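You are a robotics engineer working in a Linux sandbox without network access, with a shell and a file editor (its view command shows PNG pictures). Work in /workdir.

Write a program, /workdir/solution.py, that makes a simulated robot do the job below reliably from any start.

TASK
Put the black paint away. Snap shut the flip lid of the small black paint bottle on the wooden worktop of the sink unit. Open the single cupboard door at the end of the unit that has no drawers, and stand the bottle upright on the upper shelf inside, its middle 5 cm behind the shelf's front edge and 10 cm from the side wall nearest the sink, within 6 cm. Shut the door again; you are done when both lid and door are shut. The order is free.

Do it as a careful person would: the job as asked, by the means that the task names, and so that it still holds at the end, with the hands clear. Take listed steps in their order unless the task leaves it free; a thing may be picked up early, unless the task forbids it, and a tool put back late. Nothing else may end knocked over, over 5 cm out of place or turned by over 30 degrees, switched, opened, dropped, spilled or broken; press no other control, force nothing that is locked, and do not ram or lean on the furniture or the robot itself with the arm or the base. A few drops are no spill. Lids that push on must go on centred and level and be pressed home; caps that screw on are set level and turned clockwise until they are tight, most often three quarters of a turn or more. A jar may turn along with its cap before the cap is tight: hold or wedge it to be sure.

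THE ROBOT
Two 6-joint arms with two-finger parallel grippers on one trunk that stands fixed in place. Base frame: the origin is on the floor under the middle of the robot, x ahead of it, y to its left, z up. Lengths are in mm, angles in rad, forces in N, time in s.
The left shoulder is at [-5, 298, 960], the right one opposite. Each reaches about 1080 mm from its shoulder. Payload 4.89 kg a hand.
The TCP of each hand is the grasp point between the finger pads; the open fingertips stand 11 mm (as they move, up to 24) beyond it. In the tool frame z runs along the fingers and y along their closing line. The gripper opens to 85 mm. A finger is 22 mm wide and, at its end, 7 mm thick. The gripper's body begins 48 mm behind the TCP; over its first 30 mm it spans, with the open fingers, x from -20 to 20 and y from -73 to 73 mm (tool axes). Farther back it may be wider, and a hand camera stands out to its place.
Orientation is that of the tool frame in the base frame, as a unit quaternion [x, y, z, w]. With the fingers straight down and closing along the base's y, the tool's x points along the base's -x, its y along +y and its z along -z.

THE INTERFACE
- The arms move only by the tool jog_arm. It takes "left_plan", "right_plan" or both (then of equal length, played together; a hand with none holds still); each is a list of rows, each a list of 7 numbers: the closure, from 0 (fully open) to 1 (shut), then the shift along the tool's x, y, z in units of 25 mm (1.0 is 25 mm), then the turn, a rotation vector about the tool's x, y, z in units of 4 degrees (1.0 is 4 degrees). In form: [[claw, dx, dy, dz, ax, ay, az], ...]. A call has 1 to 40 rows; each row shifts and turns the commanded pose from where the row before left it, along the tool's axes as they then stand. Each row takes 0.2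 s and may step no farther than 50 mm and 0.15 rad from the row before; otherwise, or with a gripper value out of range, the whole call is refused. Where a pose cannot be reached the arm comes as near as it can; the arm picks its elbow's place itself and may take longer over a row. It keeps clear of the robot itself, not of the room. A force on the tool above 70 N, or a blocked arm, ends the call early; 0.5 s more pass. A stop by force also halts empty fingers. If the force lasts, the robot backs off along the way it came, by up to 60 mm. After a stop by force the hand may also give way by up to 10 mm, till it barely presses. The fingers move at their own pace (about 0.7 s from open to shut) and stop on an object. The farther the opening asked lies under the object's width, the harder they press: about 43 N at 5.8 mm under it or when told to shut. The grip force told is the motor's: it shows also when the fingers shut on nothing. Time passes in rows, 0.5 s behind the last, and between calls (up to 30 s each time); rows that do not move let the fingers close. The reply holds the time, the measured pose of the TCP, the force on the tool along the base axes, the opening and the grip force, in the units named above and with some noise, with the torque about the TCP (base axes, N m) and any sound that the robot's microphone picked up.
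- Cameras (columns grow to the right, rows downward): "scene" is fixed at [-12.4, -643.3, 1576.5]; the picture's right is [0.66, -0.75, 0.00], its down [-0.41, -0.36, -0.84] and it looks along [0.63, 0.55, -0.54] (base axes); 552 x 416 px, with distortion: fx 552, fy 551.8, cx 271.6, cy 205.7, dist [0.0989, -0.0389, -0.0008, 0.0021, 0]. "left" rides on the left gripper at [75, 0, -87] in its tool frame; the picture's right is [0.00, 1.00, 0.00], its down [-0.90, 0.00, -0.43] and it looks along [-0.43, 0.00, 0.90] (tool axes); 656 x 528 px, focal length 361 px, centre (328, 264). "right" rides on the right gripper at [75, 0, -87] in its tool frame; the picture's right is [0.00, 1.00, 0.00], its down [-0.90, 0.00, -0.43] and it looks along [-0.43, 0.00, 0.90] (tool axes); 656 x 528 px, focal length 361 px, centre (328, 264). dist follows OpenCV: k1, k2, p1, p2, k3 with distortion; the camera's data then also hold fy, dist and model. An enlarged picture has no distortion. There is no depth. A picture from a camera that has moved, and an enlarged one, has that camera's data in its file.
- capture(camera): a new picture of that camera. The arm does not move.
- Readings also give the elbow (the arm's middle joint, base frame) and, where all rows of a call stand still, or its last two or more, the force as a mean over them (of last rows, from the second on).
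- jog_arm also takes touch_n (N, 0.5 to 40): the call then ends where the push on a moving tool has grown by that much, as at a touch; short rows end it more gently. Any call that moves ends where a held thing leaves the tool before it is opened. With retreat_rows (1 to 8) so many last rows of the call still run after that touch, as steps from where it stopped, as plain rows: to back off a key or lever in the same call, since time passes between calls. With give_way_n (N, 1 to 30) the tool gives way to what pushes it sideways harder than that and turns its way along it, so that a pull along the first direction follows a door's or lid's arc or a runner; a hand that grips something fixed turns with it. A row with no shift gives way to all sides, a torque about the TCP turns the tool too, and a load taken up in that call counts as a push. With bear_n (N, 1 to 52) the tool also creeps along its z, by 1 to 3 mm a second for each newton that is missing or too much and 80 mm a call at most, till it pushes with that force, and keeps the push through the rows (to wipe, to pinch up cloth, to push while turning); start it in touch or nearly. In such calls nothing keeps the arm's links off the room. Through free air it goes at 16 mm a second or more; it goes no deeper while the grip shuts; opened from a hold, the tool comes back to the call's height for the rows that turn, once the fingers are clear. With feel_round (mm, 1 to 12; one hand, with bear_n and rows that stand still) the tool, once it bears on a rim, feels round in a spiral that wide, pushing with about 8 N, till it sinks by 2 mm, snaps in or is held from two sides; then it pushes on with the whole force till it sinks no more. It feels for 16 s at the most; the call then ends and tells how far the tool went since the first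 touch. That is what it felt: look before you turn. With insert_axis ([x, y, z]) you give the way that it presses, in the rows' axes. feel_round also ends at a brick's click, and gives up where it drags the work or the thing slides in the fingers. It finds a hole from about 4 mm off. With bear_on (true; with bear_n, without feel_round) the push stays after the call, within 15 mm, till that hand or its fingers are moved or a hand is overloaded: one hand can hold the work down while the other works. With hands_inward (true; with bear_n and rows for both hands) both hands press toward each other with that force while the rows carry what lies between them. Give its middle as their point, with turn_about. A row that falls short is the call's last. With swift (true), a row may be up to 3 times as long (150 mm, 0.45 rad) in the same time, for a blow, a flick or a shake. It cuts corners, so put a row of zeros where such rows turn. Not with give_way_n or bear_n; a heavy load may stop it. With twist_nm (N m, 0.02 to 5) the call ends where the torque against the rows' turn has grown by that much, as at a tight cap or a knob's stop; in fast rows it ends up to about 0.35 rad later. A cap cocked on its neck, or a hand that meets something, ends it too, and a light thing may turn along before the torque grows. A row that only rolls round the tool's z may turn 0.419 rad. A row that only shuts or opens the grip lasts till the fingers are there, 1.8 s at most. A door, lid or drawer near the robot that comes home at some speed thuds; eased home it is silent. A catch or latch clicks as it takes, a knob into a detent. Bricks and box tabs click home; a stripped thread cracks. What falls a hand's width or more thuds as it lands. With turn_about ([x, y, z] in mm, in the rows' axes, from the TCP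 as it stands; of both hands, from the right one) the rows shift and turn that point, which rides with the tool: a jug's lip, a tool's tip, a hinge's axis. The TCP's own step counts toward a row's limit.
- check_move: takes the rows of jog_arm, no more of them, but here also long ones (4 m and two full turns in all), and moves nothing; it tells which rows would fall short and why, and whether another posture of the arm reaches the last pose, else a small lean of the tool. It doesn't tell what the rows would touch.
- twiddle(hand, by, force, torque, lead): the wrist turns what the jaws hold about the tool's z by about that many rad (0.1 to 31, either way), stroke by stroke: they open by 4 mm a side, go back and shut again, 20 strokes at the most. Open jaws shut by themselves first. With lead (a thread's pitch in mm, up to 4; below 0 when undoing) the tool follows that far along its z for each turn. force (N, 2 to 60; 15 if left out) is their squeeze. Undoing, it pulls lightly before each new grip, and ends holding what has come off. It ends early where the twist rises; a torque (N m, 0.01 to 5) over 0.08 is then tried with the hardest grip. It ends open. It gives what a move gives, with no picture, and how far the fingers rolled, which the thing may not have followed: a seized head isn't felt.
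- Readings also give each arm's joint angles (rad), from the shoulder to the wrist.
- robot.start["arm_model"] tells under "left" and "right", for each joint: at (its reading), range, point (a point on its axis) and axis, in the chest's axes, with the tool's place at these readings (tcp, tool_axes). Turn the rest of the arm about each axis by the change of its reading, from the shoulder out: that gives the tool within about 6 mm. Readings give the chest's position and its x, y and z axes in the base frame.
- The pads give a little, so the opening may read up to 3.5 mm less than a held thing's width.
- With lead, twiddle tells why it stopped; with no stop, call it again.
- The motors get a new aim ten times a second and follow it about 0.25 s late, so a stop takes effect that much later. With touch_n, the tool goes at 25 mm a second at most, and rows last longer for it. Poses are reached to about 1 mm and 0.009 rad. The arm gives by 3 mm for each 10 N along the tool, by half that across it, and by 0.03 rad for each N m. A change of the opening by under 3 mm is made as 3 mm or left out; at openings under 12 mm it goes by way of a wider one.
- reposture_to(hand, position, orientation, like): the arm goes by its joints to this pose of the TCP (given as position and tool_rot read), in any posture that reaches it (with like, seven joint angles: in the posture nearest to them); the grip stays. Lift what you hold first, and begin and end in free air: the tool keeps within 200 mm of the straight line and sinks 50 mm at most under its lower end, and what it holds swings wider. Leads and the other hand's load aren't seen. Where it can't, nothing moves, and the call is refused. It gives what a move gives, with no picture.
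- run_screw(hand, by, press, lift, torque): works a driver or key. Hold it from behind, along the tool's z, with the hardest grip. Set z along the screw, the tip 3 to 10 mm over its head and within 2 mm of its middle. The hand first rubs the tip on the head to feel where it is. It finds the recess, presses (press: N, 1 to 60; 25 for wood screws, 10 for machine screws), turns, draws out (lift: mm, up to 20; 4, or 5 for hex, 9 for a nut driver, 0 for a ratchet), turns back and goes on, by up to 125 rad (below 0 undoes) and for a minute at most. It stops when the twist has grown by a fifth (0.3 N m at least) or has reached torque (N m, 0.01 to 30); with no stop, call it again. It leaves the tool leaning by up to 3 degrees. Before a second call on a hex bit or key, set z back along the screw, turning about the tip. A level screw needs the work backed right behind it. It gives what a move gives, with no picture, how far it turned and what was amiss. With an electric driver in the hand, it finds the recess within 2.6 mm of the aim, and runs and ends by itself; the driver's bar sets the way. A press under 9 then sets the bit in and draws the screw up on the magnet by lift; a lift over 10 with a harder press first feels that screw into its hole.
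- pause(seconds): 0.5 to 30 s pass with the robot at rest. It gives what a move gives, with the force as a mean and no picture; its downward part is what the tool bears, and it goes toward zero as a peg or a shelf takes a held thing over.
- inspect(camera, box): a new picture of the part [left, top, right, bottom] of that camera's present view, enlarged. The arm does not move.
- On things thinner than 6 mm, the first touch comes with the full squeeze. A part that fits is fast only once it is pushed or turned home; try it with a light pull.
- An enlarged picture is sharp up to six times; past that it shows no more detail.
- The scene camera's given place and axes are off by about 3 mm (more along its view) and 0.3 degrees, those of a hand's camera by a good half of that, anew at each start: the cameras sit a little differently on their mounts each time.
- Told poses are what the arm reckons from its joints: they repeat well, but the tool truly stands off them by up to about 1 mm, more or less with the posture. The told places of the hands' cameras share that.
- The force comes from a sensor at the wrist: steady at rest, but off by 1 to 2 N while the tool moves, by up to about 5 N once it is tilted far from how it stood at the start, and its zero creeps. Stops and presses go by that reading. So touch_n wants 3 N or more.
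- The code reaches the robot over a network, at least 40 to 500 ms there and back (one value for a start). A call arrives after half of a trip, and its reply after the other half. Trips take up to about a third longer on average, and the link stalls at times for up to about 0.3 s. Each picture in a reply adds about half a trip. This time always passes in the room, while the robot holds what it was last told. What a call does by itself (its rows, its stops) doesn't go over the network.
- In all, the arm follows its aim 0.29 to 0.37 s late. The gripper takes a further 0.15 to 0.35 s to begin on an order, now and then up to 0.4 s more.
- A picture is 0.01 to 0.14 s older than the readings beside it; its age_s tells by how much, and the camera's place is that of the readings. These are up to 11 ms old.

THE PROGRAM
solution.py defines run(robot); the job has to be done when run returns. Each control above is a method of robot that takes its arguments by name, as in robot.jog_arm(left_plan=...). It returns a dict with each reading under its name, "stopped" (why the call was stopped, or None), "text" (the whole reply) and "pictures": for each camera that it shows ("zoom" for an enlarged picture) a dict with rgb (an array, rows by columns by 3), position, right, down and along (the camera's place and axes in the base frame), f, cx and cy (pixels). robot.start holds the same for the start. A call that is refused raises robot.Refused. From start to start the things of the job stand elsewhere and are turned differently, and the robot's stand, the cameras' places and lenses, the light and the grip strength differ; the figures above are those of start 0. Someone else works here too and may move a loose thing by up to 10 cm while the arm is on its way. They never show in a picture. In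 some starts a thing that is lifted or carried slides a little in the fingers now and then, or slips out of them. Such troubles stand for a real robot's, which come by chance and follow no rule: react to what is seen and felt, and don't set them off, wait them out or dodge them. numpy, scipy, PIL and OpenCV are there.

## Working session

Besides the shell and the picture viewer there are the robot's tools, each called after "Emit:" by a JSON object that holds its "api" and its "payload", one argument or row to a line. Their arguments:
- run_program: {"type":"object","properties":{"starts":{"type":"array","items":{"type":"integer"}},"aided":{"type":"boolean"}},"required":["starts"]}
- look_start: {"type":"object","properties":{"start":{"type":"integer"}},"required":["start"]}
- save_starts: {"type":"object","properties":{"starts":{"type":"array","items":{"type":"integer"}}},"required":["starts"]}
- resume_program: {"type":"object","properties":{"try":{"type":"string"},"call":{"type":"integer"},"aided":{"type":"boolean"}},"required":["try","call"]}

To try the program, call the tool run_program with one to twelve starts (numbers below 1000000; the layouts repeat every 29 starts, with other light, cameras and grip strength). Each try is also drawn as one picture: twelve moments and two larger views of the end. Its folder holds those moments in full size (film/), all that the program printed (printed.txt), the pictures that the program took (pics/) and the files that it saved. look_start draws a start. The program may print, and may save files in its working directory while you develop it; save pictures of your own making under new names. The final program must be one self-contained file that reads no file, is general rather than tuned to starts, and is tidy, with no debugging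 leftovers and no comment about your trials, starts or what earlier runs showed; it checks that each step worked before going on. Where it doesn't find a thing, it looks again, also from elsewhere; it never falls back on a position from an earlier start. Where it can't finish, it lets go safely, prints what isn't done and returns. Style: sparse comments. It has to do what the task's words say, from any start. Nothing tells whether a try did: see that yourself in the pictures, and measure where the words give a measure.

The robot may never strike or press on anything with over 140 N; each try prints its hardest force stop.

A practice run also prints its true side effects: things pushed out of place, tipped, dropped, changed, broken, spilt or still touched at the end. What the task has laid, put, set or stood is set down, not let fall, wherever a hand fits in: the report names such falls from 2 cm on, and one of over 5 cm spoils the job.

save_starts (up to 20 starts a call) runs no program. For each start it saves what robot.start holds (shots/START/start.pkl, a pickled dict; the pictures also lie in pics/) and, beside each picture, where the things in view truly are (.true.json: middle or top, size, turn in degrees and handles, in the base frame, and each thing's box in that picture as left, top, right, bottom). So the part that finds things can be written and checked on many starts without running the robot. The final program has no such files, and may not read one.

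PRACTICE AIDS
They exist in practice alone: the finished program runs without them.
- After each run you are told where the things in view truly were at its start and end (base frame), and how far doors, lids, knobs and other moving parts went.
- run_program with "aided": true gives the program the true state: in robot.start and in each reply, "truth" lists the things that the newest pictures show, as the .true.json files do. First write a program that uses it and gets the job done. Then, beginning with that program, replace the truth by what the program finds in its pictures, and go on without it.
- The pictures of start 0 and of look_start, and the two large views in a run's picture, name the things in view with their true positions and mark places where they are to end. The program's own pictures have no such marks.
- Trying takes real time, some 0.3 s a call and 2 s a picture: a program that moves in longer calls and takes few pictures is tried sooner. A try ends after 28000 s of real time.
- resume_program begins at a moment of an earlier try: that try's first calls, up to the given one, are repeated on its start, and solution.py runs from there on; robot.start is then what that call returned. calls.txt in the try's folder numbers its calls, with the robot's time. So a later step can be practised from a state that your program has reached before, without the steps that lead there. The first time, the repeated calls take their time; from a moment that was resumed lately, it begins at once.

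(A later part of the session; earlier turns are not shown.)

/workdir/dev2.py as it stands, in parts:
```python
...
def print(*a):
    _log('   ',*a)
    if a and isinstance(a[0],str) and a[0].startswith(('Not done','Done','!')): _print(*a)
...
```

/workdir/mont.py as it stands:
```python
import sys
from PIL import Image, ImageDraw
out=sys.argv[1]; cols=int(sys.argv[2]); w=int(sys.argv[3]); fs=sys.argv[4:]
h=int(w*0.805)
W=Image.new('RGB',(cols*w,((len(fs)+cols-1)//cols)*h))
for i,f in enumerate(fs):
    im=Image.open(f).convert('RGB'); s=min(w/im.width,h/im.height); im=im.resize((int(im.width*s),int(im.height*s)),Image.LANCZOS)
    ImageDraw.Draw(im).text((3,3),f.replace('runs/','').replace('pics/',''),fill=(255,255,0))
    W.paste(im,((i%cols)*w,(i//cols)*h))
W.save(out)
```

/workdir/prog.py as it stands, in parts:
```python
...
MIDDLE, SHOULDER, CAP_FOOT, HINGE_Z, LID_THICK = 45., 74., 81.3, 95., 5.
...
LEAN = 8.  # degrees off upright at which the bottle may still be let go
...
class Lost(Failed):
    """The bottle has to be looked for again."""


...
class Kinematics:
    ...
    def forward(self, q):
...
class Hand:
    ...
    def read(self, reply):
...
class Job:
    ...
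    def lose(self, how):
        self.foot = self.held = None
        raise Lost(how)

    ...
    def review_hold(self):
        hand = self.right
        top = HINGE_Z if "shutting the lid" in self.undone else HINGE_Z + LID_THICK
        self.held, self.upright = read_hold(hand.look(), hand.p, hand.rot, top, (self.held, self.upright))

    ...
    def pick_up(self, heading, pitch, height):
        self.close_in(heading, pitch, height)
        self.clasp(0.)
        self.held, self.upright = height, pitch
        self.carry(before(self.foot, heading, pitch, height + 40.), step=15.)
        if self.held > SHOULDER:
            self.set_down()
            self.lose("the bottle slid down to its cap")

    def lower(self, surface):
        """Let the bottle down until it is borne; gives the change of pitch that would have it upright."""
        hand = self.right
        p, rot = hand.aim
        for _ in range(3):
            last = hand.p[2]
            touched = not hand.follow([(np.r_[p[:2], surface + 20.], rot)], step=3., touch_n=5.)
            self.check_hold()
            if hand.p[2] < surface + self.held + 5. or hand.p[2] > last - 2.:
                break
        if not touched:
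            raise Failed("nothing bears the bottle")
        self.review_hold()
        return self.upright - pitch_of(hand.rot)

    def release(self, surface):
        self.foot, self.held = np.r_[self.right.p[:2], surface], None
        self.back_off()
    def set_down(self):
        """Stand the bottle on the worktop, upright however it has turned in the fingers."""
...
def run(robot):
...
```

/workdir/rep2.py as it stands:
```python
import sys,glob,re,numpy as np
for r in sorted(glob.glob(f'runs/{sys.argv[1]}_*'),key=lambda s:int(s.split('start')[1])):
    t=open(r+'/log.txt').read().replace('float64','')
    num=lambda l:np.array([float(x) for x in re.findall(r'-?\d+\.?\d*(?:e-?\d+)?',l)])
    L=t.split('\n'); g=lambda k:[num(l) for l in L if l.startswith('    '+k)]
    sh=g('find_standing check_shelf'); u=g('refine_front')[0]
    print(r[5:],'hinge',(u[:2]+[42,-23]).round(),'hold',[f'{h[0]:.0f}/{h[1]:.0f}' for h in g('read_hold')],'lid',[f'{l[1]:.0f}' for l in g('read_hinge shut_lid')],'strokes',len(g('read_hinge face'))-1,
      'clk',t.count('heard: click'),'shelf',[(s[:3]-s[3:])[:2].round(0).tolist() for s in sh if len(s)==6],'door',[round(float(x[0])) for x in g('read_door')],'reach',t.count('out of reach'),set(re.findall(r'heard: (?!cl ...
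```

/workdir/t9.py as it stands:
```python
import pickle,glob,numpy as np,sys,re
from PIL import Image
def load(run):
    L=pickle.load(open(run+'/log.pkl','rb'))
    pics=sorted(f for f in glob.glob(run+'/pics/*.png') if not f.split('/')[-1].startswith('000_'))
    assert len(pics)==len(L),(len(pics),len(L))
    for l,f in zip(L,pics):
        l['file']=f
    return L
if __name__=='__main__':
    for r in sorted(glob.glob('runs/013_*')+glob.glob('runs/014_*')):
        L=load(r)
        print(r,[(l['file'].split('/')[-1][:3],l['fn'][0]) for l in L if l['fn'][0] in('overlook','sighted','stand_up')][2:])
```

Emit:
{"api": "run_program", "payload": {
  "starts": [580011,290008,488360,684285,58002,887838,476213,101447,300997,218058,709493,894369]
}}

```text
start 580011: the program ran to its end; ended at 175 s after 89 calls; force stops 0; side effects: none; picture: runs/024_start580011/film.png
truly, at the start (base frame, mm): black paint flip lid middle [866.0, -175.0, 1016.0], turned to 110.0 degrees (shut 0.0, open 165.0); wash-up unit cupboard door middle [877.0, 108.0, 510.0], turned to 0.0 degrees (shut 0.0, open 94.0); black paint bottle middle [886.0, -182.0, 956.0], turned 71.0 degrees; black paint bottle's cap middle [886.0, -182.0, 999.0], turned 71.0 degrees
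truly, at the end (base frame, mm): wash-up unit cupboard door middle [877.0, 108.0, 510.0], turned to 0.0 degrees (shut 0.0, open 94.0)
truly, parts that move: black paint flip lid turns from 0 (shut) to 165 (open) degrees: 110 at the start, -0 to 110 on the way, -0 at the end; wash-up unit cupboard door turns from 0 (shut) to 94 (open) degrees: 0 at the start, 0 to 79.6 on the way, 0 at the end; left wash-up unit sink cupboard door turns from 0 (shut) to 94 (open) degrees: 0 at the start, 0 to 0 on the way, 0 at the end
Done: lid shut, bottle on the shelf, door shut.

start 290008: the program ran to its end; ended at 225 s after 113 calls; force stops 0; side effects: none; picture: runs/024_start290008/film.png
truly, at the start (base frame, mm): black paint flip lid middle [754.0, -171.0, 1016.0], turned to 110.0 degrees (shut 0.0, open 165.0); wash-up unit cupboard door middle [727.0, 58.0, 510.0], turned to 0.0 degrees (shut 0.0, open 94.0); black paint bottle middle [741.0, -154.0, 956.0], turned -145.0 degrees; black paint bottle's cap middle [741.0, -154.0, 999.0], turned -145.0 degrees
truly, at the end (base frame, mm): wash-up unit cupboard door middle [727.0, 58.0, 510.0], turned to -0.0 degrees (shut 0.0, open 94.0)
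truly, parts that move: black paint flip lid turns from 0 (shut) to 165 (open) degrees: 110 at the start, -0 to 110 on the way, -0 at the end; wash-up unit cupboard door turns from 0 (shut) to 94 (open) degrees: 0 at the start, 0 to 76.4 on the way, -0 at the end; left wash-up unit sink cupboard door turns from 0 (shut) to 94 (open) degrees: 0 at the start, 0 to 0 on the way, 0 at the end
Done: lid shut, bottle on the shelf, door shut.

start 488360: the program ran to its end; ended at 161 s after 88 calls; force stops 0; side effects: none; picture: runs/024_start488360/film.png
truly, at the start (base frame, mm): black paint flip lid middle [698.0, -223.0, 1016.0], turned to 110.0 degrees (shut 0.0, open 165.0); wash-up unit cupboard door middle [727.0, 158.0, 510.0], turned to 0.0 degrees (shut 0.0, open 94.0); black paint bottle middle [720.0, -223.0, 956.0], turned 90.0 degrees; black paint bottle's cap middle [720.0, -223.0, 999.0], turned 90.0 degrees
truly, at the end (base frame, mm): wash-up unit cupboard door middle [727.0, 158.0, 510.0], turned to -0.0 degrees (shut 0.0, open 94.0)
truly, parts that move: black paint flip lid turns from 0 (shut) to 165 (open) degrees: 110 at the start, -0 to 110 on the way, -0 at the end; wash-up unit cupboard door turns from 0 (shut) to 94 (open) degrees: 0 at the start, 0 to 75.6 on the way, -0 at the end; left wash-up unit sink cupboard door turns from 0 (shut) to 94 (open) degrees: 0 at the start, 0 to 0 on the way, 0 at the end
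Done: lid shut, bottle on the shelf, door shut.

start 684285: the program ran to its end; ended at 196 s after 86 calls; force stops 0; side effects: none; picture: runs/024_start684285/film.png
truly, at the start (base frame, mm): black paint flip lid middle [698.0, -235.0, 1016.0], turned to 110.0 degrees (shut 0.0, open 165.0); wash-up unit cupboard door middle [727.0, 158.0, 510.0], turned to 0.0 degrees (shut 0.0, open 94.0); black paint bottle middle [720.0, -235.0, 956.0], turned 90.0 degrees; black paint bottle's cap middle [720.0, -235.0, 999.0], turned 90.0 degrees
truly, at the end (base frame, mm): wash-up unit cupboard door middle [727.0, 157.0, 510.0], turned to 0.0 degrees (shut 0.0, open 94.0)
truly, parts that move: black paint flip lid turns from 0 (shut) to 165 (open) degrees: 110 at the start, -0 to 110 on the way, 0 at the end; wash-up unit cupboard door turns from 0 (shut) to 94 (open) degrees: 0 at the start, 0 to 75.5 on the way, 0 at the end; left wash-up unit sink cupboard door turns from 0 (shut) to 94 (open) degrees: 0 at the start, 0 to 0 on the way, 0 at the end
Done: lid shut, bottle on the shelf, door shut.

start 58002: the program ran to its end; ended at 182 s after 99 calls; force stops 0; side effects: none; picture: runs/024_start58002/film.png
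truly, at the start (base frame, mm): black paint flip lid middle [782.0, -166.0, 1016.0], turned to 110.0 degrees (shut 0.0, open 165.0); wash-up unit cupboard door middle [777.0, 108.0, 510.0], turned to 0.0 degrees (shut 0.0, open 94.0); black paint bottle middle [798.0, -151.0, 956.0], turned 132.0 degrees; black paint bottle's cap middle [798.0, -151.0, 999.0], turned 132.0 degrees
truly, at the end (base frame, mm): wash-up unit cupboard door middle [777.0, 108.0, 510.0], turned to 0.0 degrees (shut 0.0, open 94.0)
truly, parts that move: black paint flip lid turns from 0 (shut) to 165 (open) degrees: 110 at the start, -0 to 110 on the way, -0 at the end; wash-up unit cupboard door turns from 0 (shut) to 94 (open) degrees: 0 at the start, 0 to 79.6 on the way, 0 at the end; left wash-up unit sink cupboard door turns from 0 (shut) to 94 (open) degrees: 0 at the start, 0 to 0 on the way, 0 at the end
Done: lid shut, bottle on the shelf, door shut.

start 887838: the program ran to its end; ended at 164 s after 87 calls; force stops 0; side effects: none; picture: runs/024_start887838/film.png
truly, at the start (base frame, mm): black paint flip lid middle [748.0, -165.0, 1016.0], turned to 110.0 degrees (shut 0.0, open 165.0); wash-up unit cupboard door middle [777.0, 208.0, 510.0], turned to 0.0 degrees (shut 0.0, open 94.0); black paint bottle middle [770.0, -165.0, 956.0], turned 90.0 degrees; black paint bottle's cap middle [770.0, -165.0, 999.0], turned 90.0 degrees
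truly, at the end (base frame, mm): wash-up unit cupboard door middle [777.0, 207.0, 510.0], turned to 0.0 degrees (shut 0.0, open 94.0)
truly, parts that move: black paint flip lid turns from 0 (shut) to 165 (open) degrees: 110 at the start, -0 to 110 on the way, -0 at the end; wash-up unit cupboard door turns from 0 (shut) to 94 (open) degrees: 0 at the start, 0 to 80 on the way, 0 at the end; left wash-up unit sink cupboard door turns from 0 (shut) to 94 (open) degrees: 0 at the start, 0 to 0 on the way, 0 at the end
Done: lid shut, bottle on the shelf, door shut.

start 476213: the program ran to its end; ended at 212 s after 97 calls; force stops 0; side effects: none; picture: runs/024_start476213/film.png
truly, at the start (base frame, mm): black paint flip lid middle [767.0, -105.0, 1016.0], turned to 110.0 degrees (shut 0.0, open 165.0); wash-up unit cupboard door middle [777.0, 158.0, 510.0], turned to 0.0 degrees (shut 0.0, open 94.0); black paint bottle middle [753.0, -89.0, 956.0], turned -138.0 degrees; black paint bottle's cap middle [753.0, -89.0, 999.0], turned -138.0 degrees
truly, at the end (base frame, mm): wash-up unit cupboard door middle [777.0, 157.0, 510.0], turned to 0.0 degrees (shut 0.0, open 94.0)
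truly, parts that move: black paint flip lid turns from 0 (shut) to 165 (open) degrees: 110 at the start, -0 to 110 on the way, -0 at the end; wash-up unit cupboard door turns from 0 (shut) to 94 (open) degrees: 0 at the start, 0 to 79.9 on the way, 0 at the end; left wash-up unit sink cupboard door turns from 0 (shut) to 94 (open) degrees: 0 at the start, 0 to 0 on the way, 0 at the end
Done: lid shut, bottle on the shelf, door shut.

start 101447: the program ran to its end; ended at 163 s after 85 calls; force stops 0; side effects: none; picture: runs/024_start101447/film.png
truly, at the start (base frame, mm): black paint flip lid middle [719.0, -72.0, 1016.0], turned to 110.0 degrees (shut 0.0, open 165.0); wash-up unit cupboard door middle [727.0, 158.0, 510.0], turned to 0.0 degrees (shut 0.0, open 94.0); black paint bottle middle [737.0, -61.0, 956.0], turned 121.0 degrees; black paint bottle's cap middle [737.0, -61.0, 999.0], turned 121.0 degrees
truly, at the end (base frame, mm): wash-up unit cupboard door middle [727.0, 158.0, 510.0], turned to 0.0 degrees (shut 0.0, open 94.0)
truly, parts that move: black paint flip lid turns from 0 (shut) to 165 (open) degrees: 110 at the start, -0 to 110 on the way, -0 at the end; wash-up unit cupboard door turns from 0 (shut) to 94 (open) degrees: 0 at the start, 0 to 75.5 on the way, 0 at the end; left wash-up unit sink cupboard door turns from 0 (shut) to 94 (open) degrees: 0 at the start, 0 to 0 on the way, 0 at the end
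Done: lid shut, bottle on the shelf, door shut.

start 300997: the program ran to its end; ended at 195 s after 87 calls; force stops 0; side effects: black bottle tipped; black bottle was dropped, not set down; picture: runs/024_start300997/film.png
truly, at the start (base frame, mm): black paint flip lid middle [795.0, -107.0, 1016.0], turned to 110.0 degrees (shut 0.0, open 165.0); wash-up unit cupboard door middle [777.0, 158.0, 510.0], turned to 0.0 degrees (shut 0.0, open 94.0); black paint bottle middle [789.0, -86.0, 956.0], turned -164.0 degrees; black paint bottle's cap middle [789.0, -86.0, 999.0], turned -164.0 degrees
truly, at the end (base frame, mm): black paint flip lid middle [737.0, -167.0, 16.0], turned to -0.0 degrees (shut 0.0, open 165.0); wash-up unit cupboard door middle [777.0, 158.0, 510.0], turned to 0.0 degrees (shut 0.0, open 94.0); black paint bottle middle [698.0, -133.0, 17.0], turned 49.0 degrees
truly, parts that move: black paint flip lid turns from 0 (shut) to 165 (open) degrees: 110 at the start, -0 to 110 on the way, -0 at the end; wash-up unit cupboard door turns from 0 (shut) to 94 (open) degrees: 0 at the start, 0 to 79.7 on the way, 0 at the end; left wash-up unit sink cupboard door turns from 0 (shut) to 94 (open) degrees: 0 at the start, 0 to 0 on the way, 0 at the end
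! lost: the bottle slipped out of the fingers [-125.9 -494.   991.4]
Not done: shelving the bottle (the bottle is not in sight).

start 218058: the program ran to its end; ended at 195 s after 107 calls; force stops 0; side effects: none; picture: runs/024_start218058/film.png
truly, at the start (base frame, mm): black paint flip lid middle [773.0, -150.0, 1016.0], turned to 110.0 degrees (shut 0.0, open 165.0); wash-up unit cupboard door middle [777.0, 158.0, 510.0], turned to 0.0 degrees (shut 0.0, open 94.0); black paint bottle middle [754.0, -161.0, 956.0], turned -61.0 degrees; black paint bottle's cap middle [754.0, -161.0, 999.0], turned -61.0 degrees
truly, at the end (base frame, mm): wash-up unit cupboard door middle [777.0, 158.0, 510.0], turned to -0.0 degrees (shut 0.0, open 94.0)
truly, parts that move: black paint flip lid turns from 0 (shut) to 165 (open) degrees: 110 at the start, -0 to 110 on the way, -0 at the end; wash-up unit cupboard door turns from 0 (shut) to 94 (open) degrees: 0 at the start, 0 to 79.6 on the way, -0 at the end; left wash-up unit sink cupboard door turns from 0 (shut) to 94 (open) degrees: 0 at the start, 0 to 0 on the way, 0 at the end
Done: lid shut, bottle on the shelf, door shut.

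start 709493: the program ran to its end; ended at 226 s after 110 calls; force stops 0; side effects: none; picture: runs/024_start709493/film.png
truly, at the start (base frame, mm): black paint flip lid middle [753.0, -172.0, 1016.0], turned to 110.0 degrees (shut 0.0, open 165.0); wash-up unit cupboard door middle [727.0, 58.0, 510.0], turned to 0.0 degrees (shut 0.0, open 94.0); black paint bottle middle [741.0, -154.0, 956.0], turned -145.0 degrees; black paint bottle's cap middle [741.0, -154.0, 999.0], turned -145.0 degrees
truly, at the end (base frame, mm): wash-up unit cupboard door middle [727.0, 58.0, 510.0], turned to 0.0 degrees (shut 0.0, open 94.0)
truly, parts that move: black paint flip lid turns from 0 (shut) to 165 (open) degrees: 110 at the start, -0 to 110 on the way, -0 at the end; wash-up unit cupboard door turns from 0 (shut) to 94 (open) degrees: 0 at the start, 0 to 76.4 on the way, 0 at the end; left wash-up unit sink cupboard door turns from 0 (shut) to 94 (open) degrees: 0 at the start, 0 to 0 on the way, 0 at the end
Done: lid shut, bottle on the shelf, door shut.

start 894369: the program ran to its end; ended at 178 s after 99 calls; force stops 0; side effects: none; picture: runs/024_start894369/film.png
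truly, at the start (base frame, mm): black paint flip lid middle [782.0, -131.0, 1016.0], turned to 110.0 degrees (shut 0.0, open 165.0); wash-up unit cupboard door middle [777.0, 158.0, 510.0], turned to 0.0 degrees (shut 0.0, open 94.0); black paint bottle middle [800.0, -143.0, 956.0], turned 55.0 degrees
truly, at the end (base frame, mm): wash-up unit cupboard door middle [777.0, 158.0, 510.0], turned to 0.0 degrees (shut 0.0, open 94.0)
truly, parts that move: black paint flip lid turns from 0 (shut) to 165 (open) degrees: 110 at the start, -0 to 110 on the way, -0 at the end; wash-up unit cupboard door turns from 0 (shut) to 94 (open) degrees: 0 at the start, 0 to 80 on the way, 0 at the end; left wash-up unit sink cupboard door turns from 0 (shut) to 94 (open) degrees: 0 at the start, 0 to 0 on the way, 0 at the end
Done: lid shut, bottle on the shelf, door shut.
```

```bash
cd /workdir && python rep2.py 024; grep -n -A22 "close_in pick_up" runs/024_start300997/log.txt | cut -c1-260 | head -50
```

```text
024_start58002 hinge [767. 357.] hold ['52/2', '44/-0', '44/-0'] lid ['0'] strokes 2 clk 2 shelf [[-3.0, -1.0]] door [36, 36, 0] reach 0  
024_start101447 hinge [719. 406.] hold ['42/-0', '42/-0'] lid ['0'] strokes 2 clk 2 shelf [[-2.0, 1.0]] door [36, 36, 0] reach 0  
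024_start218058 hinge [769. 407.] hold ['45/1', '44/0'] lid ['0'] strokes 6 clk 2 shelf [[-2.0, -1.0]] door [36, 36, 0] reach 0  
024_start290008 hinge [721. 307.] hold ['48/0', '40/-0', '40/0'] lid ['0'] strokes 4 clk 2 shelf [[3.0, -2.0]] door [37, 36, 0] reach 0  
024_start300997 hinge [770. 407.] hold [] lid ['0'] strokes 3 clk 2 shelf [] door [36, 36, 0] reach 0 {'heard: thud stopped in row '} ['! lost: the bottle slipped out of the fingers [-125.9 -494.   991.4]', 'Not done: shelving the bottle (the bottle is not in sight).']
024_start476213 hinge [769. 408.] hold ['41/0', '40/-0'] lid ['2'] strokes 4 clk 2 shelf [[2.0, 0.0]] door [36, 36, 0] reach 0  
024_start488360 hinge [719. 408.] hold ['43/1', '43/1'] lid ['2'] strokes 2 clk 2 shelf [[-2.0, 2.0]] door [37, 36, 0] reach 0  
024_start580011 hinge [872. 356.] hold ['41/-0', '41/-1'] lid ['0'] strokes 2 clk 2 shelf [[2.0, 1.0]] door [37, 36, 0] reach 0  
024_start684285 hinge [718. 409.] hold ['86/1', '87/1'] lid ['0'] strokes 2 clk 2 shelf [[4.0, -20.0]] door [36, 36, 0] reach 0  
024_start709493 hinge [720. 307.] hold ['48/0', '41/-0', '40/0'] lid ['0'] strokes 4 clk 2 shelf [[2.0, 1.0]] door [36, 36, 0] reach 0  
024_start887838 hinge [768. 457.] hold ['44/-0', '44/-1'] lid ['0'] strokes 2 clk 2 shelf [[-6.0, -1.0]] door [36, 36, 0] reach 0  
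024_start894369 hinge [769. 409.] hold ['50/0', '41/0', '42/0'] lid ['0'] strokes 1 clk 2 shelf [[-1.0, 1.0]] door [36, 36, 0] reach 0  
63:#53 close_in pick_up r 123.0 [675.3, -109.0, 1002.7] F [-2.2, -0.9, -1.1] w 85.1 0.0 
64:#54 close_in pick_up r 125.2 [675.0, -106.9, 1004.0] F [-1.6, -0.8, -0.6] w 85.1 0.0 
65:#55 pic11 right close_in pick_up 
66-    find_standing close_in [786.5 -87.6 910. ] [787.4 -87.7 910. ]
67:#56 close_in pick_up r 127.7 [723.5, -98.8, 961.1] F [-2.1, -0.5, -0.3] w 85.1 0.0 
68:#57 pic12 right close_in pick_up 
69-    find_standing close_in [785.5 -87.7 910. ] [786.5 -87.6 910. ]
70:#58 close_in pick_up r 130.2 [784.8, -88.1, 952.0] F [-2.2, 0.3, -1.2] w 85.1 0.1 
71-#59 grip clasp r 132.4 [784.8, -87.5, 951.4] F [-2.3, -0.6, -0.5] w 32.3 25.5 
72-#60 carry pick_up r 134.1 [786.3, -87.5, 991.9] F [-1.5, -0.9, -1.5] w 32.3 26.0 
73-#61 carry shelve r 136.1 [643.3, -86.7, 991.4] F [-1.3, 0.2, -0.6] w 0.0 21.1 heard: thud stopped in row 5 (right hand): the held thing left the tool; the commanded pose is now the measured one 
74-    ! lost: the bottle slipped out of the fingers [-125.9 -494.   991.4]
75-#62 overlook find_bottle r 138.1 [509.8, -12.9, 1130.5] F [-0.7, -0.8, -0.2] w 85.1 0.0 
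76-#63 pic13 right overlook find_bottle 
77-    find_standing find_bottle None [919.3 -13.1 910. ]
78-    find_lying find_bottle None
79-#64 overlook find_bottle r 142.4 [509.0, -351.9, 1129.2] F [-0.7, 0.1, -0.3] w 85.1 0.1 
80-#65 pic14 right overlook find_bottle 
81-    find_standing find_bottle None [ 918.7 -353.1  910. ]
82-    find_lying find_bottle None
83-#66 overlook find_bottle r 146.2 [508.5, -151.7, 1129.7] F [-1.1, -0.9, 0.2] w 85.1 0.0 
84-#67 pic15 right overlook find_bottle 
85-    find_standing find_bottle None [ 919.  -153.1  910. ]
86-    find_lying find_bottle None
87-#68 rest_right free_right r 150.0 [539.2, -343.1, 1080.0] F [-0.7, 0.0, 0.1] w 85.1 0.1 
88-#69 swing shut_door l 154.2 [600.8, 159.7, 858.6] F [0.0, 1.8, 0.7] w 17.9 18.5 
89-#70 grip let_go l 156.4 [600.7, 159.0, 858.4] F [-0.2, -0.2, 0.3] w 85.1 0.1 
90-#71 let_go leave_top_edge l 158.2 [600.7, 157.9, 949.1] F [0.1, 0.0, 0.0] w 85.1 0.1 
91-#72 look_down_on_door leave_top_edge l 159.5 [600.4, 159.1, 948.8] F [-0.1, 0.0, 0.1] w 85.1 0.0 
92-#73 pic16 left look_down_on_door leave_top_edge 
```

View /workdir/runs/024_start300997/film.png

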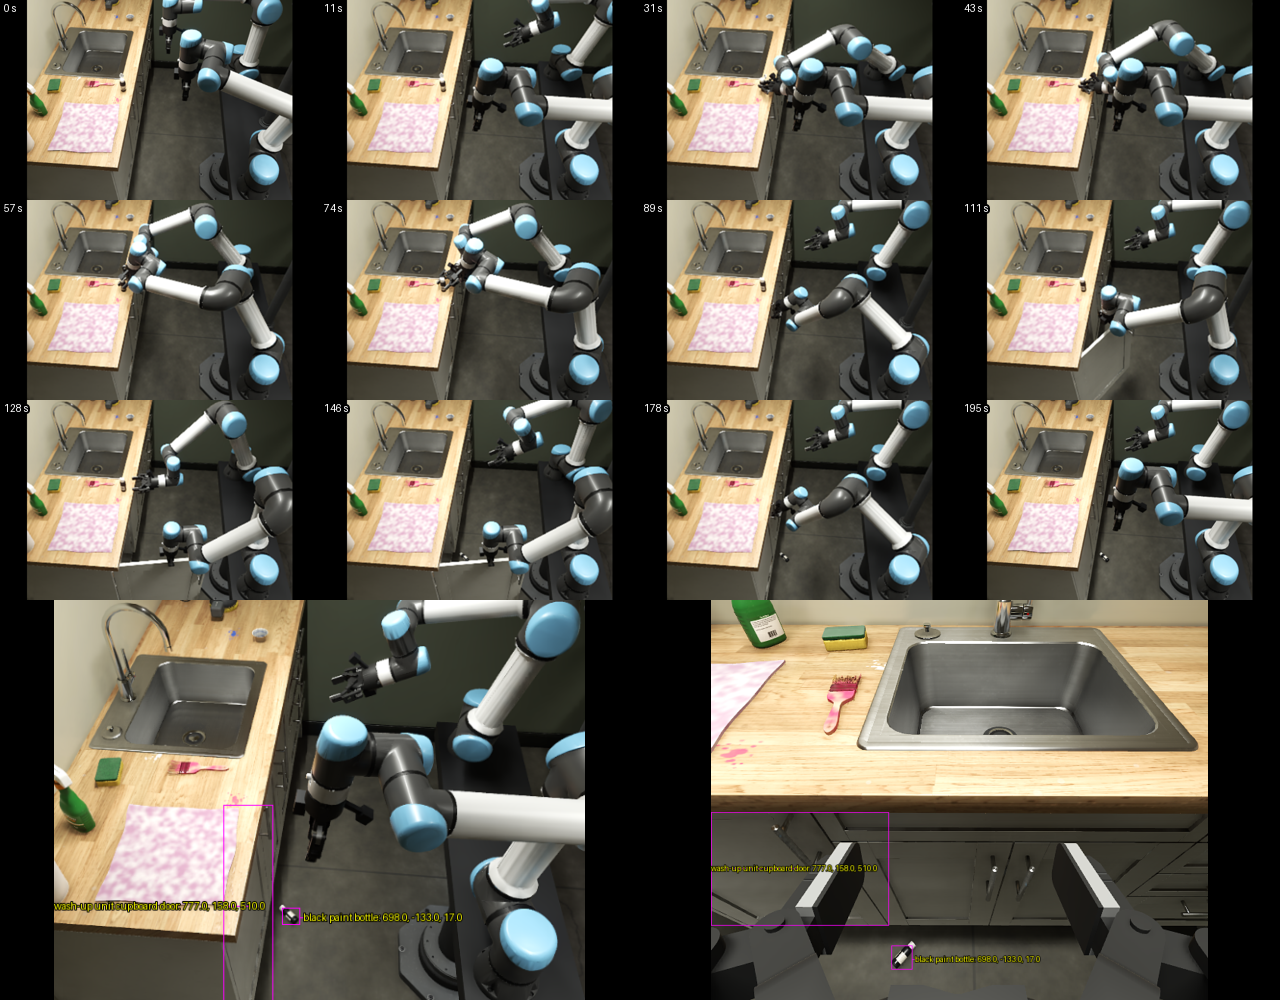

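```bash
cd /workdir && ls shots | head -3 && cat > t18.py <<'E'
import pickle,glob,numpy as np
from prog import *
from scipy.optimize import minimize
st=pickle.load(open(sorted(glob.glob('shots/*/start.pkl'))[0],'rb'))
for side in ('right','left'):
    K=Kinematics(st['arm_model'][side],np.array(st['chest position']))
    print(side,K.points.round(),K.range.round(1).tolist())
    rng=np.random.default_rng(0)
    for tgt in ([698,-133,17],[640,-87,17],[600,-200,17],[500,-200,17],[400,-200,17],[872,-243,17]):
        tgt=np.array(tgt,float); best=1e9
        for _ in range(6):
            r=minimize(lambda q:np.linalg.norm(K.forward(q)[0]-tgt),K.at+rng.normal(0,.6,6),bounds=K.range)
            best=min(best,r.fun)
        print('  ',tgt,'short by',round(best))
E
python t18.py
```

```text
0
1
10
right [[  60. -420.  960.]
 [  41. -283.  960.]
 [ -34. -426. 1375.]
 [ 331. -374. 1509.]
 [ 313. -249. 1509.]
 [ 412. -235. 1409.]] [[-3.0, 3.0], [-1.7, 2.0], [0.0, 2.9], [-1.2, 4.8], [-3.0, 3.0], [-3.1, 3.1]]
   [ 698. -133.   17.] short by 182
   [640. -87.  17.] short by 171
   [ 600. -200.   17.] short by 148
   [ 500. -200.   17.] short by 134
   [ 400. -200.   17.] short by 130
   [ 872. -243.   17.] short by 236
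left [[  60.  420.  960.]
 [  -5.  298.  960.]
 [  18.  434. 1383.]
 [ 347.  259. 1504.]
 [ 287.  147. 1504.]
 [ 376.   99. 1403.]] [[-3.0, 3.0], [-1.7, 2.0], [0.0, 2.9], [-1.2, 4.8], [-3.0, 3.0], [-3.1, 3.1]]
   [ 698. -133.   17.] short by 243
   [640. -87.  17.] short by 209
   [ 600. -200.   17.] short by 232
   [ 500. -200.   17.] short by 205
   [ 400. -200.   17.] short by 184
   [ 872. -243.   17.] short by 358
```

```bash
cd /workdir && grep -A12 "grip clasp" runs/024_start684285/log.txt | tail -14 | cut -c1-200; grep -E "lower|check_shelf|let_go back" runs/024_start684285/log.txt | cut -c1-200; python - <<'E'
import t9,subprocess
L=[l['file'] for l in t9.load('runs/024_start684285') if l['fn'][0] in('review_hold','check_shelf')]
subprocess.run(['python','mont.py','/tmp/m.png','3','656']+L)
E
```

```text
--
#54 grip clasp r 119.1 [716.7, -235.7, 952.0] F [3.4, 0.8, 0.4] w 32.0 25.6 
#55 carry pick_up r 120.8 [717.1, -236.8, 992.5] F [2.5, 0.8, 3.3] w 31.0 8.2 
#56 carry shelve r 122.7 [592.9, -236.2, 992.4] F [3.2, 1.0, 0.0] w 25.2 25.3 
#57 carry shelve r 126.5 [599.4, -15.8, 621.6] F [2.9, 1.6, 0.4] w 24.8 25.7 
#58 pic12 right review_hold _r 
    read_hold standonshelf [86.5  1. ]
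#59 carry stand_on_shelf r 131.4 [800.0, 26.4, 641.4] F [2.9, 0.9, 0.2] w 24.8 25.6  cpu1.3
#60 lower stand_on_shelf r 135.3 [800.3, 26.5, 606.9] F [2.9, 0.7, 1.8] w 24.8 26.0 stopped in row 14 (right hand): the force on the tool changed by as much as was asked; the commanded pose now lies o
#61 grip check_hold r 136.8 [800.5, 26.4, 607.0] F [3.0, 0.8, 1.0] w 24.8 26.2 
#62 pic13 right review_hold _r 
    read_hold lower [87.   0.7]
#63 grip let_go r 140.6 [800.5, 26.4, 606.8] F [3.3, 0.8, 0.5] w 60.1 0.0  cpu1.1
#64 let_go back_off r 142.7 [692.8, 3.6, 612.9] F [3.5, 0.7, 0.9] w 60.5 0.0 
#31 let_go back_off r 63.9 [640.8, -310.4, 991.1] F [2.8, 0.5, 1.9] w 60.8 0.0 
#60 lower stand_on_shelf r 135.3 [800.3, 26.5, 606.9] F [2.9, 0.7, 1.8] w 24.8 26.0 stopped in row 14 (right hand): the force on the tool changed by as much as was asked; the commanded pose now lies o
    read_hold lower [87.   0.7]
#64 let_go back_off r 142.7 [692.8, 3.6, 612.9] F [3.5, 0.7, 0.9] w 60.5 0.0 
#65 check_shelf shelve r 144.6 [692.9, 3.9, 612.4] F [3.4, 0.8, 0.7] w 85.3 0.0 
#66 pic14 right check_shelf shelve 
    find_standing check_shelf [804.    5.9 520. ] [799.8  26.4 520. ]
```

View /tmp/m.png

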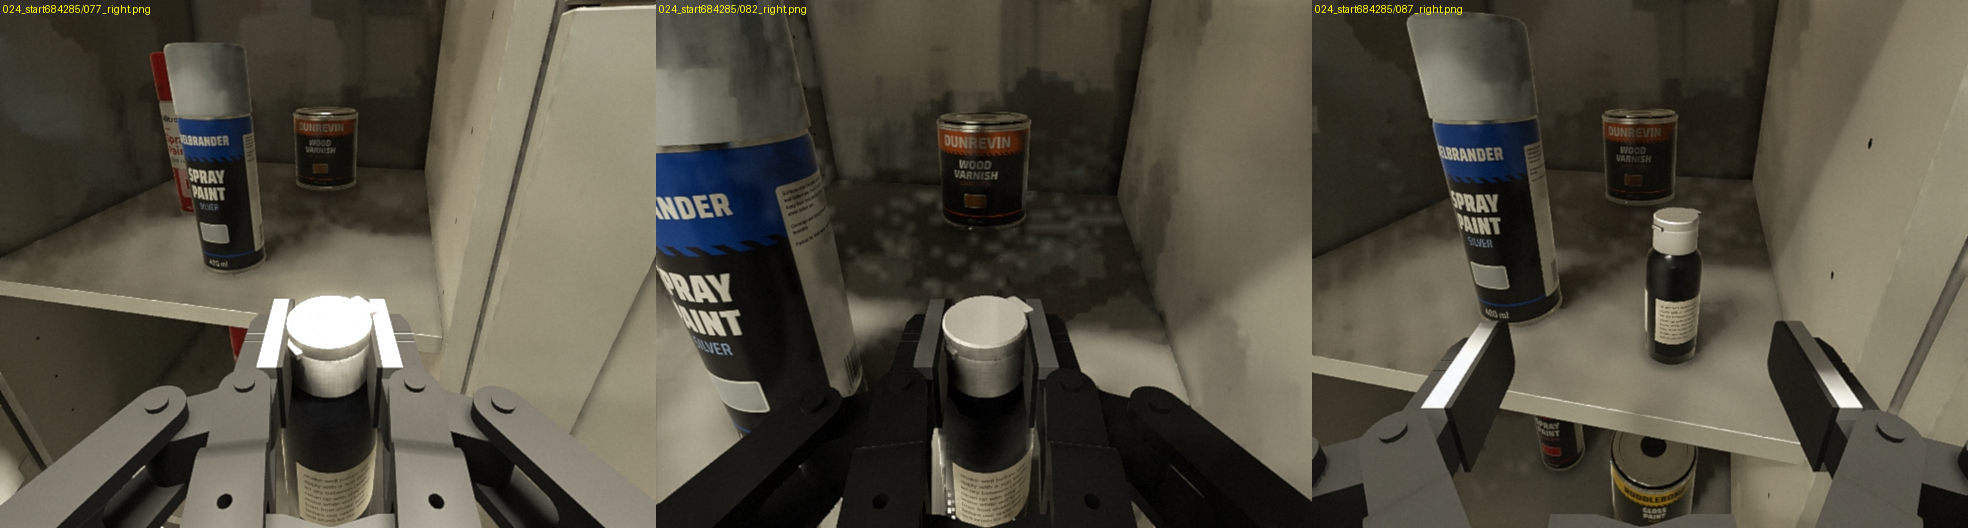

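```bash
cd /workdir && python - <<'E'
s=open('prog.py').read()
def rep(a,b):
    global s
    assert s.count(a)==1,(s.count(a),a)
    s=s.replace(a,b)
rep('''        if self.held > SHOULDER:
            self.set_down()
            self.lose("the bottle slid down to its cap")
''','''        self.review_hold()
        if self.held > height + 20. or abs(self.upright - pitch) > 2. * LEAN:
            self.set_down()
            raise Lost("the bottle slides in the fingers")
''')
rep('''"""The bottle has to be looked for again."""''','''"""The bottle has to be taken anew."""''')
open('prog.py','w').write(s)
E
cat prog.py dev2.py > solution.py
```

```text
(no output)
```

Emit:
{"api": "run_program", "payload": {
  "starts": [471521,726548,196690,476773,27825,414802,778608,534081,348946,743057,306211,139607]
}}

```text
start 471521: the program ran to its end; ended at 174 s after 95 calls; force stops 0; side effects: none; picture: runs/025_start471521/film.png
truly, at the start (base frame, mm): black paint flip lid middle [757.0, -231.0, 1016.0], turned to 110.0 degrees (shut 0.0, open 165.0); wash-up unit cupboard door middle [777.0, 108.0, 510.0], turned to 0.0 degrees (shut 0.0, open 94.0); black paint bottle middle [760.0, -210.0, 956.0], turned 172.0 degrees; black paint bottle's cap middle [760.0, -210.0, 999.0], turned 172.0 degrees
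truly, at the end (base frame, mm): wash-up unit cupboard door middle [777.0, 108.0, 510.0], turned to -0.0 degrees (shut 0.0, open 94.0)
truly, parts that move: black paint flip lid turns from 0 (shut) to 165 (open) degrees: 110 at the start, -0 to 110 on the way, -0 at the end; wash-up unit cupboard door turns from 0 (shut) to 94 (open) degrees: 0 at the start, 0 to 80.1 on the way, -0 at the end; left wash-up unit sink cupboard door turns from 0 (shut) to 94 (open) degrees: 0 at the start, 0 to 0 on the way, 0 at the end
Done: lid shut, bottle on the shelf, door shut.

start 726548: the program ran to its end; ended at 161 s after 87 calls; force stops 0; side effects: none; picture: runs/025_start726548/film.png
truly, at the start (base frame, mm): black paint flip lid middle [866.0, -175.0, 1016.0], turned to 110.0 degrees (shut 0.0, open 165.0); wash-up unit cupboard door middle [877.0, 108.0, 510.0], turned to 0.0 degrees (shut 0.0, open 94.0); black paint bottle middle [886.0, -182.0, 956.0], turned 71.0 degrees; black paint bottle's cap middle [886.0, -182.0, 999.0], turned 71.0 degrees
truly, at the end (base frame, mm): wash-up unit cupboard door middle [877.0, 108.0, 510.0], turned to 0.0 degrees (shut 0.0, open 94.0)
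truly, parts that move: black paint flip lid turns from 0 (shut) to 165 (open) degrees: 110 at the start, -0 to 110 on the way, -0 at the end; wash-up unit cupboard door turns from 0 (shut) to 94 (open) degrees: 0 at the start, 0 to 79.6 on the way, 0 at the end; left wash-up unit sink cupboard door turns from 0 (shut) to 94 (open) degrees: 0 at the start, 0 to 0 on the way, 0 at the end
Done: lid shut, bottle on the shelf, door shut.

start 196690: the program ran to its end; ended at 187 s after 101 calls; force stops 0; side effects: none; picture: runs/025_start196690/film.png
truly, at the start (base frame, mm): black paint flip lid middle [726.0, -184.0, 1016.0], turned to 110.0 degrees (shut 0.0, open 165.0); wash-up unit cupboard door middle [727.0, 58.0, 510.0], turned to 0.0 degrees (shut 0.0, open 94.0); black paint bottle middle [748.0, -184.0, 956.0], turned 91.0 degrees; black paint bottle's cap middle [748.0, -184.0, 999.0], turned 91.0 degrees; rag middle [889.0, 101.0, 913.0], its own corners [[1066.0, -57.0, 914.0], [1045.0, 266.0, 913.0], [723.0, 252.0, 914.0], [743.0, -71.0, 913.0]], 100% lying open
truly, at the end (base frame, mm): wash-up unit cupboard door middle [727.0, 58.0, 510.0], turned to -0.0 degrees (shut 0.0, open 94.0)
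truly, parts that move: black paint flip lid turns from 0 (shut) to 165 (open) degrees: 110 at the start, -0 to 110 on the way, -0 at the end; wash-up unit cupboard door turns from 0 (shut) to 94 (open) degrees: 0 at the start, 0 to 76.2 on the way, -0 at the end; left wash-up unit sink cupboard door turns from 0 (shut) to 94 (open) degrees: 0 at the start, 0 to 0 on the way, 0 at the end
Done: lid shut, bottle on the shelf, door shut.

start 476773: the program ran to its end; ended at 158 s after 91 calls; force stops 0; side effects: none; picture: runs/025_start476773/film.png
truly, at the start (base frame, mm): black paint flip lid middle [766.0, -134.0, 1016.0], turned to 110.0 degrees (shut 0.0, open 165.0); wash-up unit cupboard door middle [777.0, 108.0, 510.0], turned to 0.0 degrees (shut 0.0, open 94.0); black paint bottle middle [785.0, -124.0, 956.0], turned 117.0 degrees; black paint bottle's cap middle [785.0, -124.0, 999.0], turned 117.0 degrees
truly, at the end (base frame, mm): wash-up unit cupboard door middle [777.0, 108.0, 510.0], turned to -0.0 degrees (shut 0.0, open 94.0)
truly, parts that move: black paint flip lid turns from 0 (shut) to 165 (open) degrees: 110 at the start, -0 to 110 on the way, -0 at the end; wash-up unit cupboard door turns from 0 (shut) to 94 (open) degrees: 0 at the start, 0 to 79.7 on the way, -0 at the end; left wash-up unit sink cupboard door turns from 0 (shut) to 94 (open) degrees: 0 at the start, 0 to 0 on the way, 0 at the end
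Done: lid shut, bottle on the shelf, door shut.

start 27825: the program ran to its end; ended at 178 s after 91 calls; force stops 0; side effects: none; picture: runs/025_start27825/film.png
truly, at the start (base frame, mm): black paint flip lid middle [715.0, -128.0, 1016.0], turned to 110.0 degrees (shut 0.0, open 165.0); wash-up unit cupboard door middle [727.0, 108.0, 510.0], turned to 0.0 degrees (shut 0.0, open 94.0); black paint bottle middle [737.0, -128.0, 956.0], turned 91.0 degrees; black paint bottle's cap middle [737.0, -128.0, 999.0], turned 91.0 degrees
truly, at the end (base frame, mm): wash-up unit cupboard door middle [727.0, 108.0, 510.0], turned to -0.0 degrees (shut 0.0, open 94.0)
truly, parts that move: black paint flip lid turns from 0 (shut) to 165 (open) degrees: 110 at the start, -0 to 110 on the way, -0 at the end; wash-up unit cupboard door turns from 0 (shut) to 94 (open) degrees: 0 at the start, 0 to 75.9 on the way, -0 at the end; left wash-up unit sink cupboard door turns from 0 (shut) to 94 (open) degrees: 0 at the start, 0 to 0 on the way, 0 at the end
Done: lid shut, bottle on the shelf, door shut.

start 414802: the program ran to its end; ended at 201 s after 107 calls; force stops 0; side effects: none; picture: runs/025_start414802/film.png
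truly, at the start (base frame, mm): black paint flip lid middle [818.0, -74.0, 1016.0], turned to 110.0 degrees (shut 0.0, open 165.0); wash-up unit cupboard door middle [777.0, 158.0, 510.0], turned to 0.0 degrees (shut 0.0, open 94.0); black paint bottle middle [799.0, -64.0, 956.0], turned -117.0 degrees; black paint bottle's cap middle [799.0, -64.0, 999.0], turned -117.0 degrees
truly, at the end (base frame, mm): wash-up unit cupboard door middle [777.0, 157.0, 510.0], turned to 0.0 degrees (shut 0.0, open 94.0)
truly, parts that move: black paint flip lid turns from 0 (shut) to 165 (open) degrees: 110 at the start, -0 to 110 on the way, -0 at the end; wash-up unit cupboard door turns from 0 (shut) to 94 (open) degrees: 0 at the start, 0 to 80 on the way, 0 at the end; left wash-up unit sink cupboard door turns from 0 (shut) to 94 (open) degrees: 0 at the start, 0 to 0 on the way, 0 at the end
Done: lid shut, bottle on the shelf, door shut.

start 778608: the program ran to its end; ended at 154 s after 85 calls; force stops 0; side effects: none; picture: runs/025_start778608/film.png
truly, at the start (base frame, mm): black paint flip lid middle [717.0, -245.0, 1016.0], turned to 110.0 degrees (shut 0.0, open 165.0); wash-up unit cupboard door middle [727.0, 58.0, 510.0], turned to 0.0 degrees (shut 0.0, open 94.0); black paint bottle middle [702.0, -260.0, 956.0], turned -45.0 degrees; black paint bottle's cap middle [702.0, -260.0, 999.0], turned -45.0 degrees
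truly, at the end (base frame, mm): wash-up unit cupboard door middle [727.0, 58.0, 510.0], turned to -0.0 degrees (shut 0.0, open 94.0)
truly, parts that move: black paint flip lid turns from 0 (shut) to 165 (open) degrees: 110 at the start, -0 to 110 on the way, -0 at the end; wash-up unit cupboard door turns from 0 (shut) to 94 (open) degrees: 0 at the start, 0 to 76 on the way, -0 at the end; left wash-up unit sink cupboard door turns from 0 (shut) to 94 (open) degrees: 0 at the start, 0 to 0 on the way, 0 at the end
Done: lid shut, bottle on the shelf, door shut.

start 534081: the program ran to its end; ended at 167 s after 95 calls; force stops 0; side effects: none; picture: runs/025_start534081/film.png
truly, at the start (base frame, mm): black paint flip lid middle [745.0, -96.0, 1016.0], turned to 110.0 degrees (shut 0.0, open 165.0); wash-up unit cupboard door middle [777.0, 208.0, 510.0], turned to 0.0 degrees (shut 0.0, open 94.0); black paint bottle middle [754.0, -76.0, 956.0], turned 155.0 degrees; black paint bottle's cap middle [754.0, -76.0, 999.0], turned 155.0 degrees
truly, at the end (base frame, mm): wash-up unit cupboard door middle [777.0, 207.0, 510.0], turned to 0.0 degrees (shut 0.0, open 94.0)
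truly, parts that move: black paint flip lid turns from 0 (shut) to 165 (open) degrees: 110 at the start, -0 to 110 on the way, -0 at the end; wash-up unit cupboard door turns from 0 (shut) to 94 (open) degrees: 0 at the start, 0 to 80 on the way, 0 at the end; left wash-up unit sink cupboard door turns from 0 (shut) to 94 (open) degrees: 0 at the start, 0 to 0 on the way, 0 at the end
Done: lid shut, bottle on the shelf, door shut.

start 348946: the program ran to its end; ended at 188 s after 89 calls; force stops 0; side effects: none; picture: runs/025_start348946/film.png
truly, at the start (base frame, mm): black paint flip lid middle [773.0, -161.0, 1016.0], turned to 110.0 degrees (shut 0.0, open 165.0); wash-up unit cupboard door middle [777.0, 158.0, 510.0], turned to 0.0 degrees (shut 0.0, open 94.0); black paint bottle middle [754.0, -152.0, 956.0], turned -116.0 degrees; black paint bottle's cap middle [754.0, -152.0, 999.0], turned -116.0 degrees
truly, at the end (base frame, mm): wash-up unit cupboard door middle [777.0, 158.0, 510.0], turned to -0.0 degrees (shut 0.0, open 94.0)
truly, parts that move: black paint flip lid turns from 0 (shut) to 165 (open) degrees: 110 at the start, -0 to 110 on the way, -0 at the end; wash-up unit cupboard door turns from 0 (shut) to 94 (open) degrees: 0 at the start, 0 to 79.6 on the way, -0 at the end; left wash-up unit sink cupboard door turns from 0 (shut) to 94 (open) degrees: 0 at the start, 0 to 0 on the way, 0 at the end
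Done: lid shut, bottle on the shelf, door shut.

start 743057: the program ran to its end; ended at 166 s after 94 calls; force stops 0; side effects: none; picture: runs/025_start743057/film.png
truly, at the start (base frame, mm): black paint flip lid middle [701.0, -154.0, 1016.0], turned to 110.0 degrees (shut 0.0, open 165.0); wash-up unit cupboard door middle [727.0, 58.0, 510.0], turned to 0.0 degrees (shut 0.0, open 94.0); black paint bottle middle [715.0, -138.0, 956.0], turned 139.0 degrees; black paint bottle's cap middle [715.0, -138.0, 999.0], turned 139.0 degrees
truly, at the end (base frame, mm): wash-up unit cupboard door middle [727.0, 58.0, 510.0], turned to -0.0 degrees (shut 0.0, open 94.0)
truly, parts that move: black paint flip lid turns from 0 (shut) to 165 (open) degrees: 110 at the start, -0 to 110 on the way, -0 at the end; wash-up unit cupboard door turns from 0 (shut) to 94 (open) degrees: 0 at the start, 0 to 75 on the way, -0 at the end; left wash-up unit sink cupboard door turns from 0 (shut) to 94 (open) degrees: 0 at the start, 0 to 0 on the way, 0 at the end
Done: lid shut, bottle on the shelf, door shut.

start 306211: the program ran to its end; ended at 178 s after 89 calls; force stops 0; side effects: none; picture: runs/025_start306211/film.png
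truly, at the start (base frame, mm): black paint flip lid middle [698.0, -223.0, 1016.0], turned to 110.0 degrees (shut 0.0, open 165.0); wash-up unit cupboard door middle [727.0, 158.0, 510.0], turned to 0.0 degrees (shut 0.0, open 94.0); black paint bottle middle [720.0, -223.0, 956.0], turned 90.0 degrees; black paint bottle's cap middle [720.0, -223.0, 999.0], turned 90.0 degrees
truly, at the end (base frame, mm): wash-up unit cupboard door middle [727.0, 158.0, 510.0], turned to -0.0 degrees (shut 0.0, open 94.0)
truly, parts that move: black paint flip lid turns from 0 (shut) to 165 (open) degrees: 110 at the start, -0 to 110 on the way, -0 at the end; wash-up unit cupboard door turns from 0 (shut) to 94 (open) degrees: 0 at the start, 0 to 75.9 on the way, -0 at the end; left wash-up unit sink cupboard door turns from 0 (shut) to 94 (open) degrees: 0 at the start, 0 to 0 on the way, 0 at the end
Done: lid shut, bottle on the shelf, door shut.

start 139607: the program ran to its end; ended at 177 s after 88 calls; force stops 0; side effects: none; picture: runs/025_start139607/film.png
truly, at the start (base frame, mm): black paint flip lid middle [698.0, -235.0, 1016.0], turned to 110.0 degrees (shut 0.0, open 165.0); wash-up unit cupboard door middle [727.0, 158.0, 510.0], turned to 0.0 degrees (shut 0.0, open 94.0); black paint bottle middle [720.0, -235.0, 956.0], turned 90.0 degrees; black paint bottle's cap middle [720.0, -235.0, 999.0], turned 90.0 degrees; rag middle [889.0, 201.0, 913.0], its own corners [[1066.0, 43.0, 914.0], [1045.0, 366.0, 913.0], [723.0, 352.0, 914.0], [743.0, 29.0, 913.0]], 100% lying open
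truly, at the end (base frame, mm): wash-up unit cupboard door middle [727.0, 158.0, 510.0], turned to 0.0 degrees (shut 0.0, open 94.0)
truly, parts that move: black paint flip lid turns from 0 (shut) to 165 (open) degrees: 110 at the start, -0 to 110 on the way, -0 at the end; wash-up unit cupboard door turns from 0 (shut) to 94 (open) degrees: 0 at the start, 0 to 76.4 on the way, 0 at the end; left wash-up unit sink cupboard door turns from 0 (shut) to 94 (open) degrees: 0 at the start, 0 to 0 on the way, 0 at the end
Done: lid shut, bottle on the shelf, door shut.
```

```bash
cd /workdir; python rep2.py 025; python -c "
import random
random.seed(6)
for k in range(3): print([29*random.randrange(100,34000)+l for l in [(i+12*k+4)%20 for i in range(12)]])"
```

```text
025_start27825 hinge [719. 357.] hold ['44/-0', '43/0', '43/-1'] lid ['0'] strokes 2 clk 2 shelf [[-1.0, -1.0]] door [36, 36, 0] reach 0  
025_start139607 hinge [720. 408.] hold ['42/-0', '42/-0', '42/-0'] lid ['0'] strokes 2 clk 2 shelf [[-1.0, -0.0]] door [37, 36, 0] reach 0  
025_start196690 hinge [719. 309.] hold ['52/1', '52/1', '42/-0', '42/-0', '46/-1'] lid ['0'] strokes 2 clk 2 shelf [[-0.0, -1.0]] door [36, 36, 0] reach 0  
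025_start306211 hinge [720. 406.] hold ['40/-0', '40/-1', '40/-0'] lid ['2'] strokes 2 clk 2 shelf [[3.0, 1.0]] door [36, 36, 0] reach 0  
025_start348946 hinge [771. 406.] hold ['43/-0', '43/-1', '43/-0'] lid ['0'] strokes 2 clk 2 shelf [[-3.0, -3.0]] door [36, 36, 0] reach 0  
025_start414802 hinge [768. 408.] hold ['50/0', '50/1', '43/0', '42/-0', '42/0'] lid ['0'] strokes 3 clk 2 shelf [[-2.0, 1.0]] door [36, 36, 0] reach 0  
025_start471521 hinge [772. 359.] hold ['40/-0', '41/0', '41/-0'] lid ['0'] strokes 3 clk 2 shelf [[-0.0, 0.0]] door [37, 36, 0] reach 0  
025_start476773 hinge [771. 358.] hold ['42/0', '42/-0', '42/0'] lid ['0'] strokes 2 clk 2 shelf [[2.0, 0.0]] door [37, 36, 0] reach 0  
025_start534081 hinge [770. 457.] hold ['42/-1', '43/-0', '42/-1'] lid ['0'] strokes 3 clk 2 shelf [[-1.0, 0.0]] door [36, 36, 0] reach 0  
025_start726548 hinge [868. 357.] hold ['44/-0', '44/0', '44/-0'] lid ['0'] strokes 2 clk 2 shelf [[-8.0, -3.0]] door [36, 36, 0] reach 0  
025_start743057 hinge [717. 308.] hold ['42/-0', '42/0', '41/-1'] lid ['0'] strokes 3 clk 2 shelf [[-1.0, 0.0]] door [36, 36, 0] reach 0  
025_start778608 hinge [718. 312.] hold ['43/-0', '42/-0', '42/-0'] lid ['0'] strokes 1 clk 2 shelf [[-3.0, -1.0]] door [36, 36, 0] reach 0  
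[156024, 924728, 500111, 72884, 3749, 279569, 896632, 712106, 609911, 44499, 521173, 931959]
[379423, 789745, 181964, 369682, 507529, 170347, 810059, 640671, 179891, 691162, 782020, 478942]
[849041, 181114, 377619, 556318, 188309, 89710, 384670, 687808, 927900, 371072, 981030, 960180]
```

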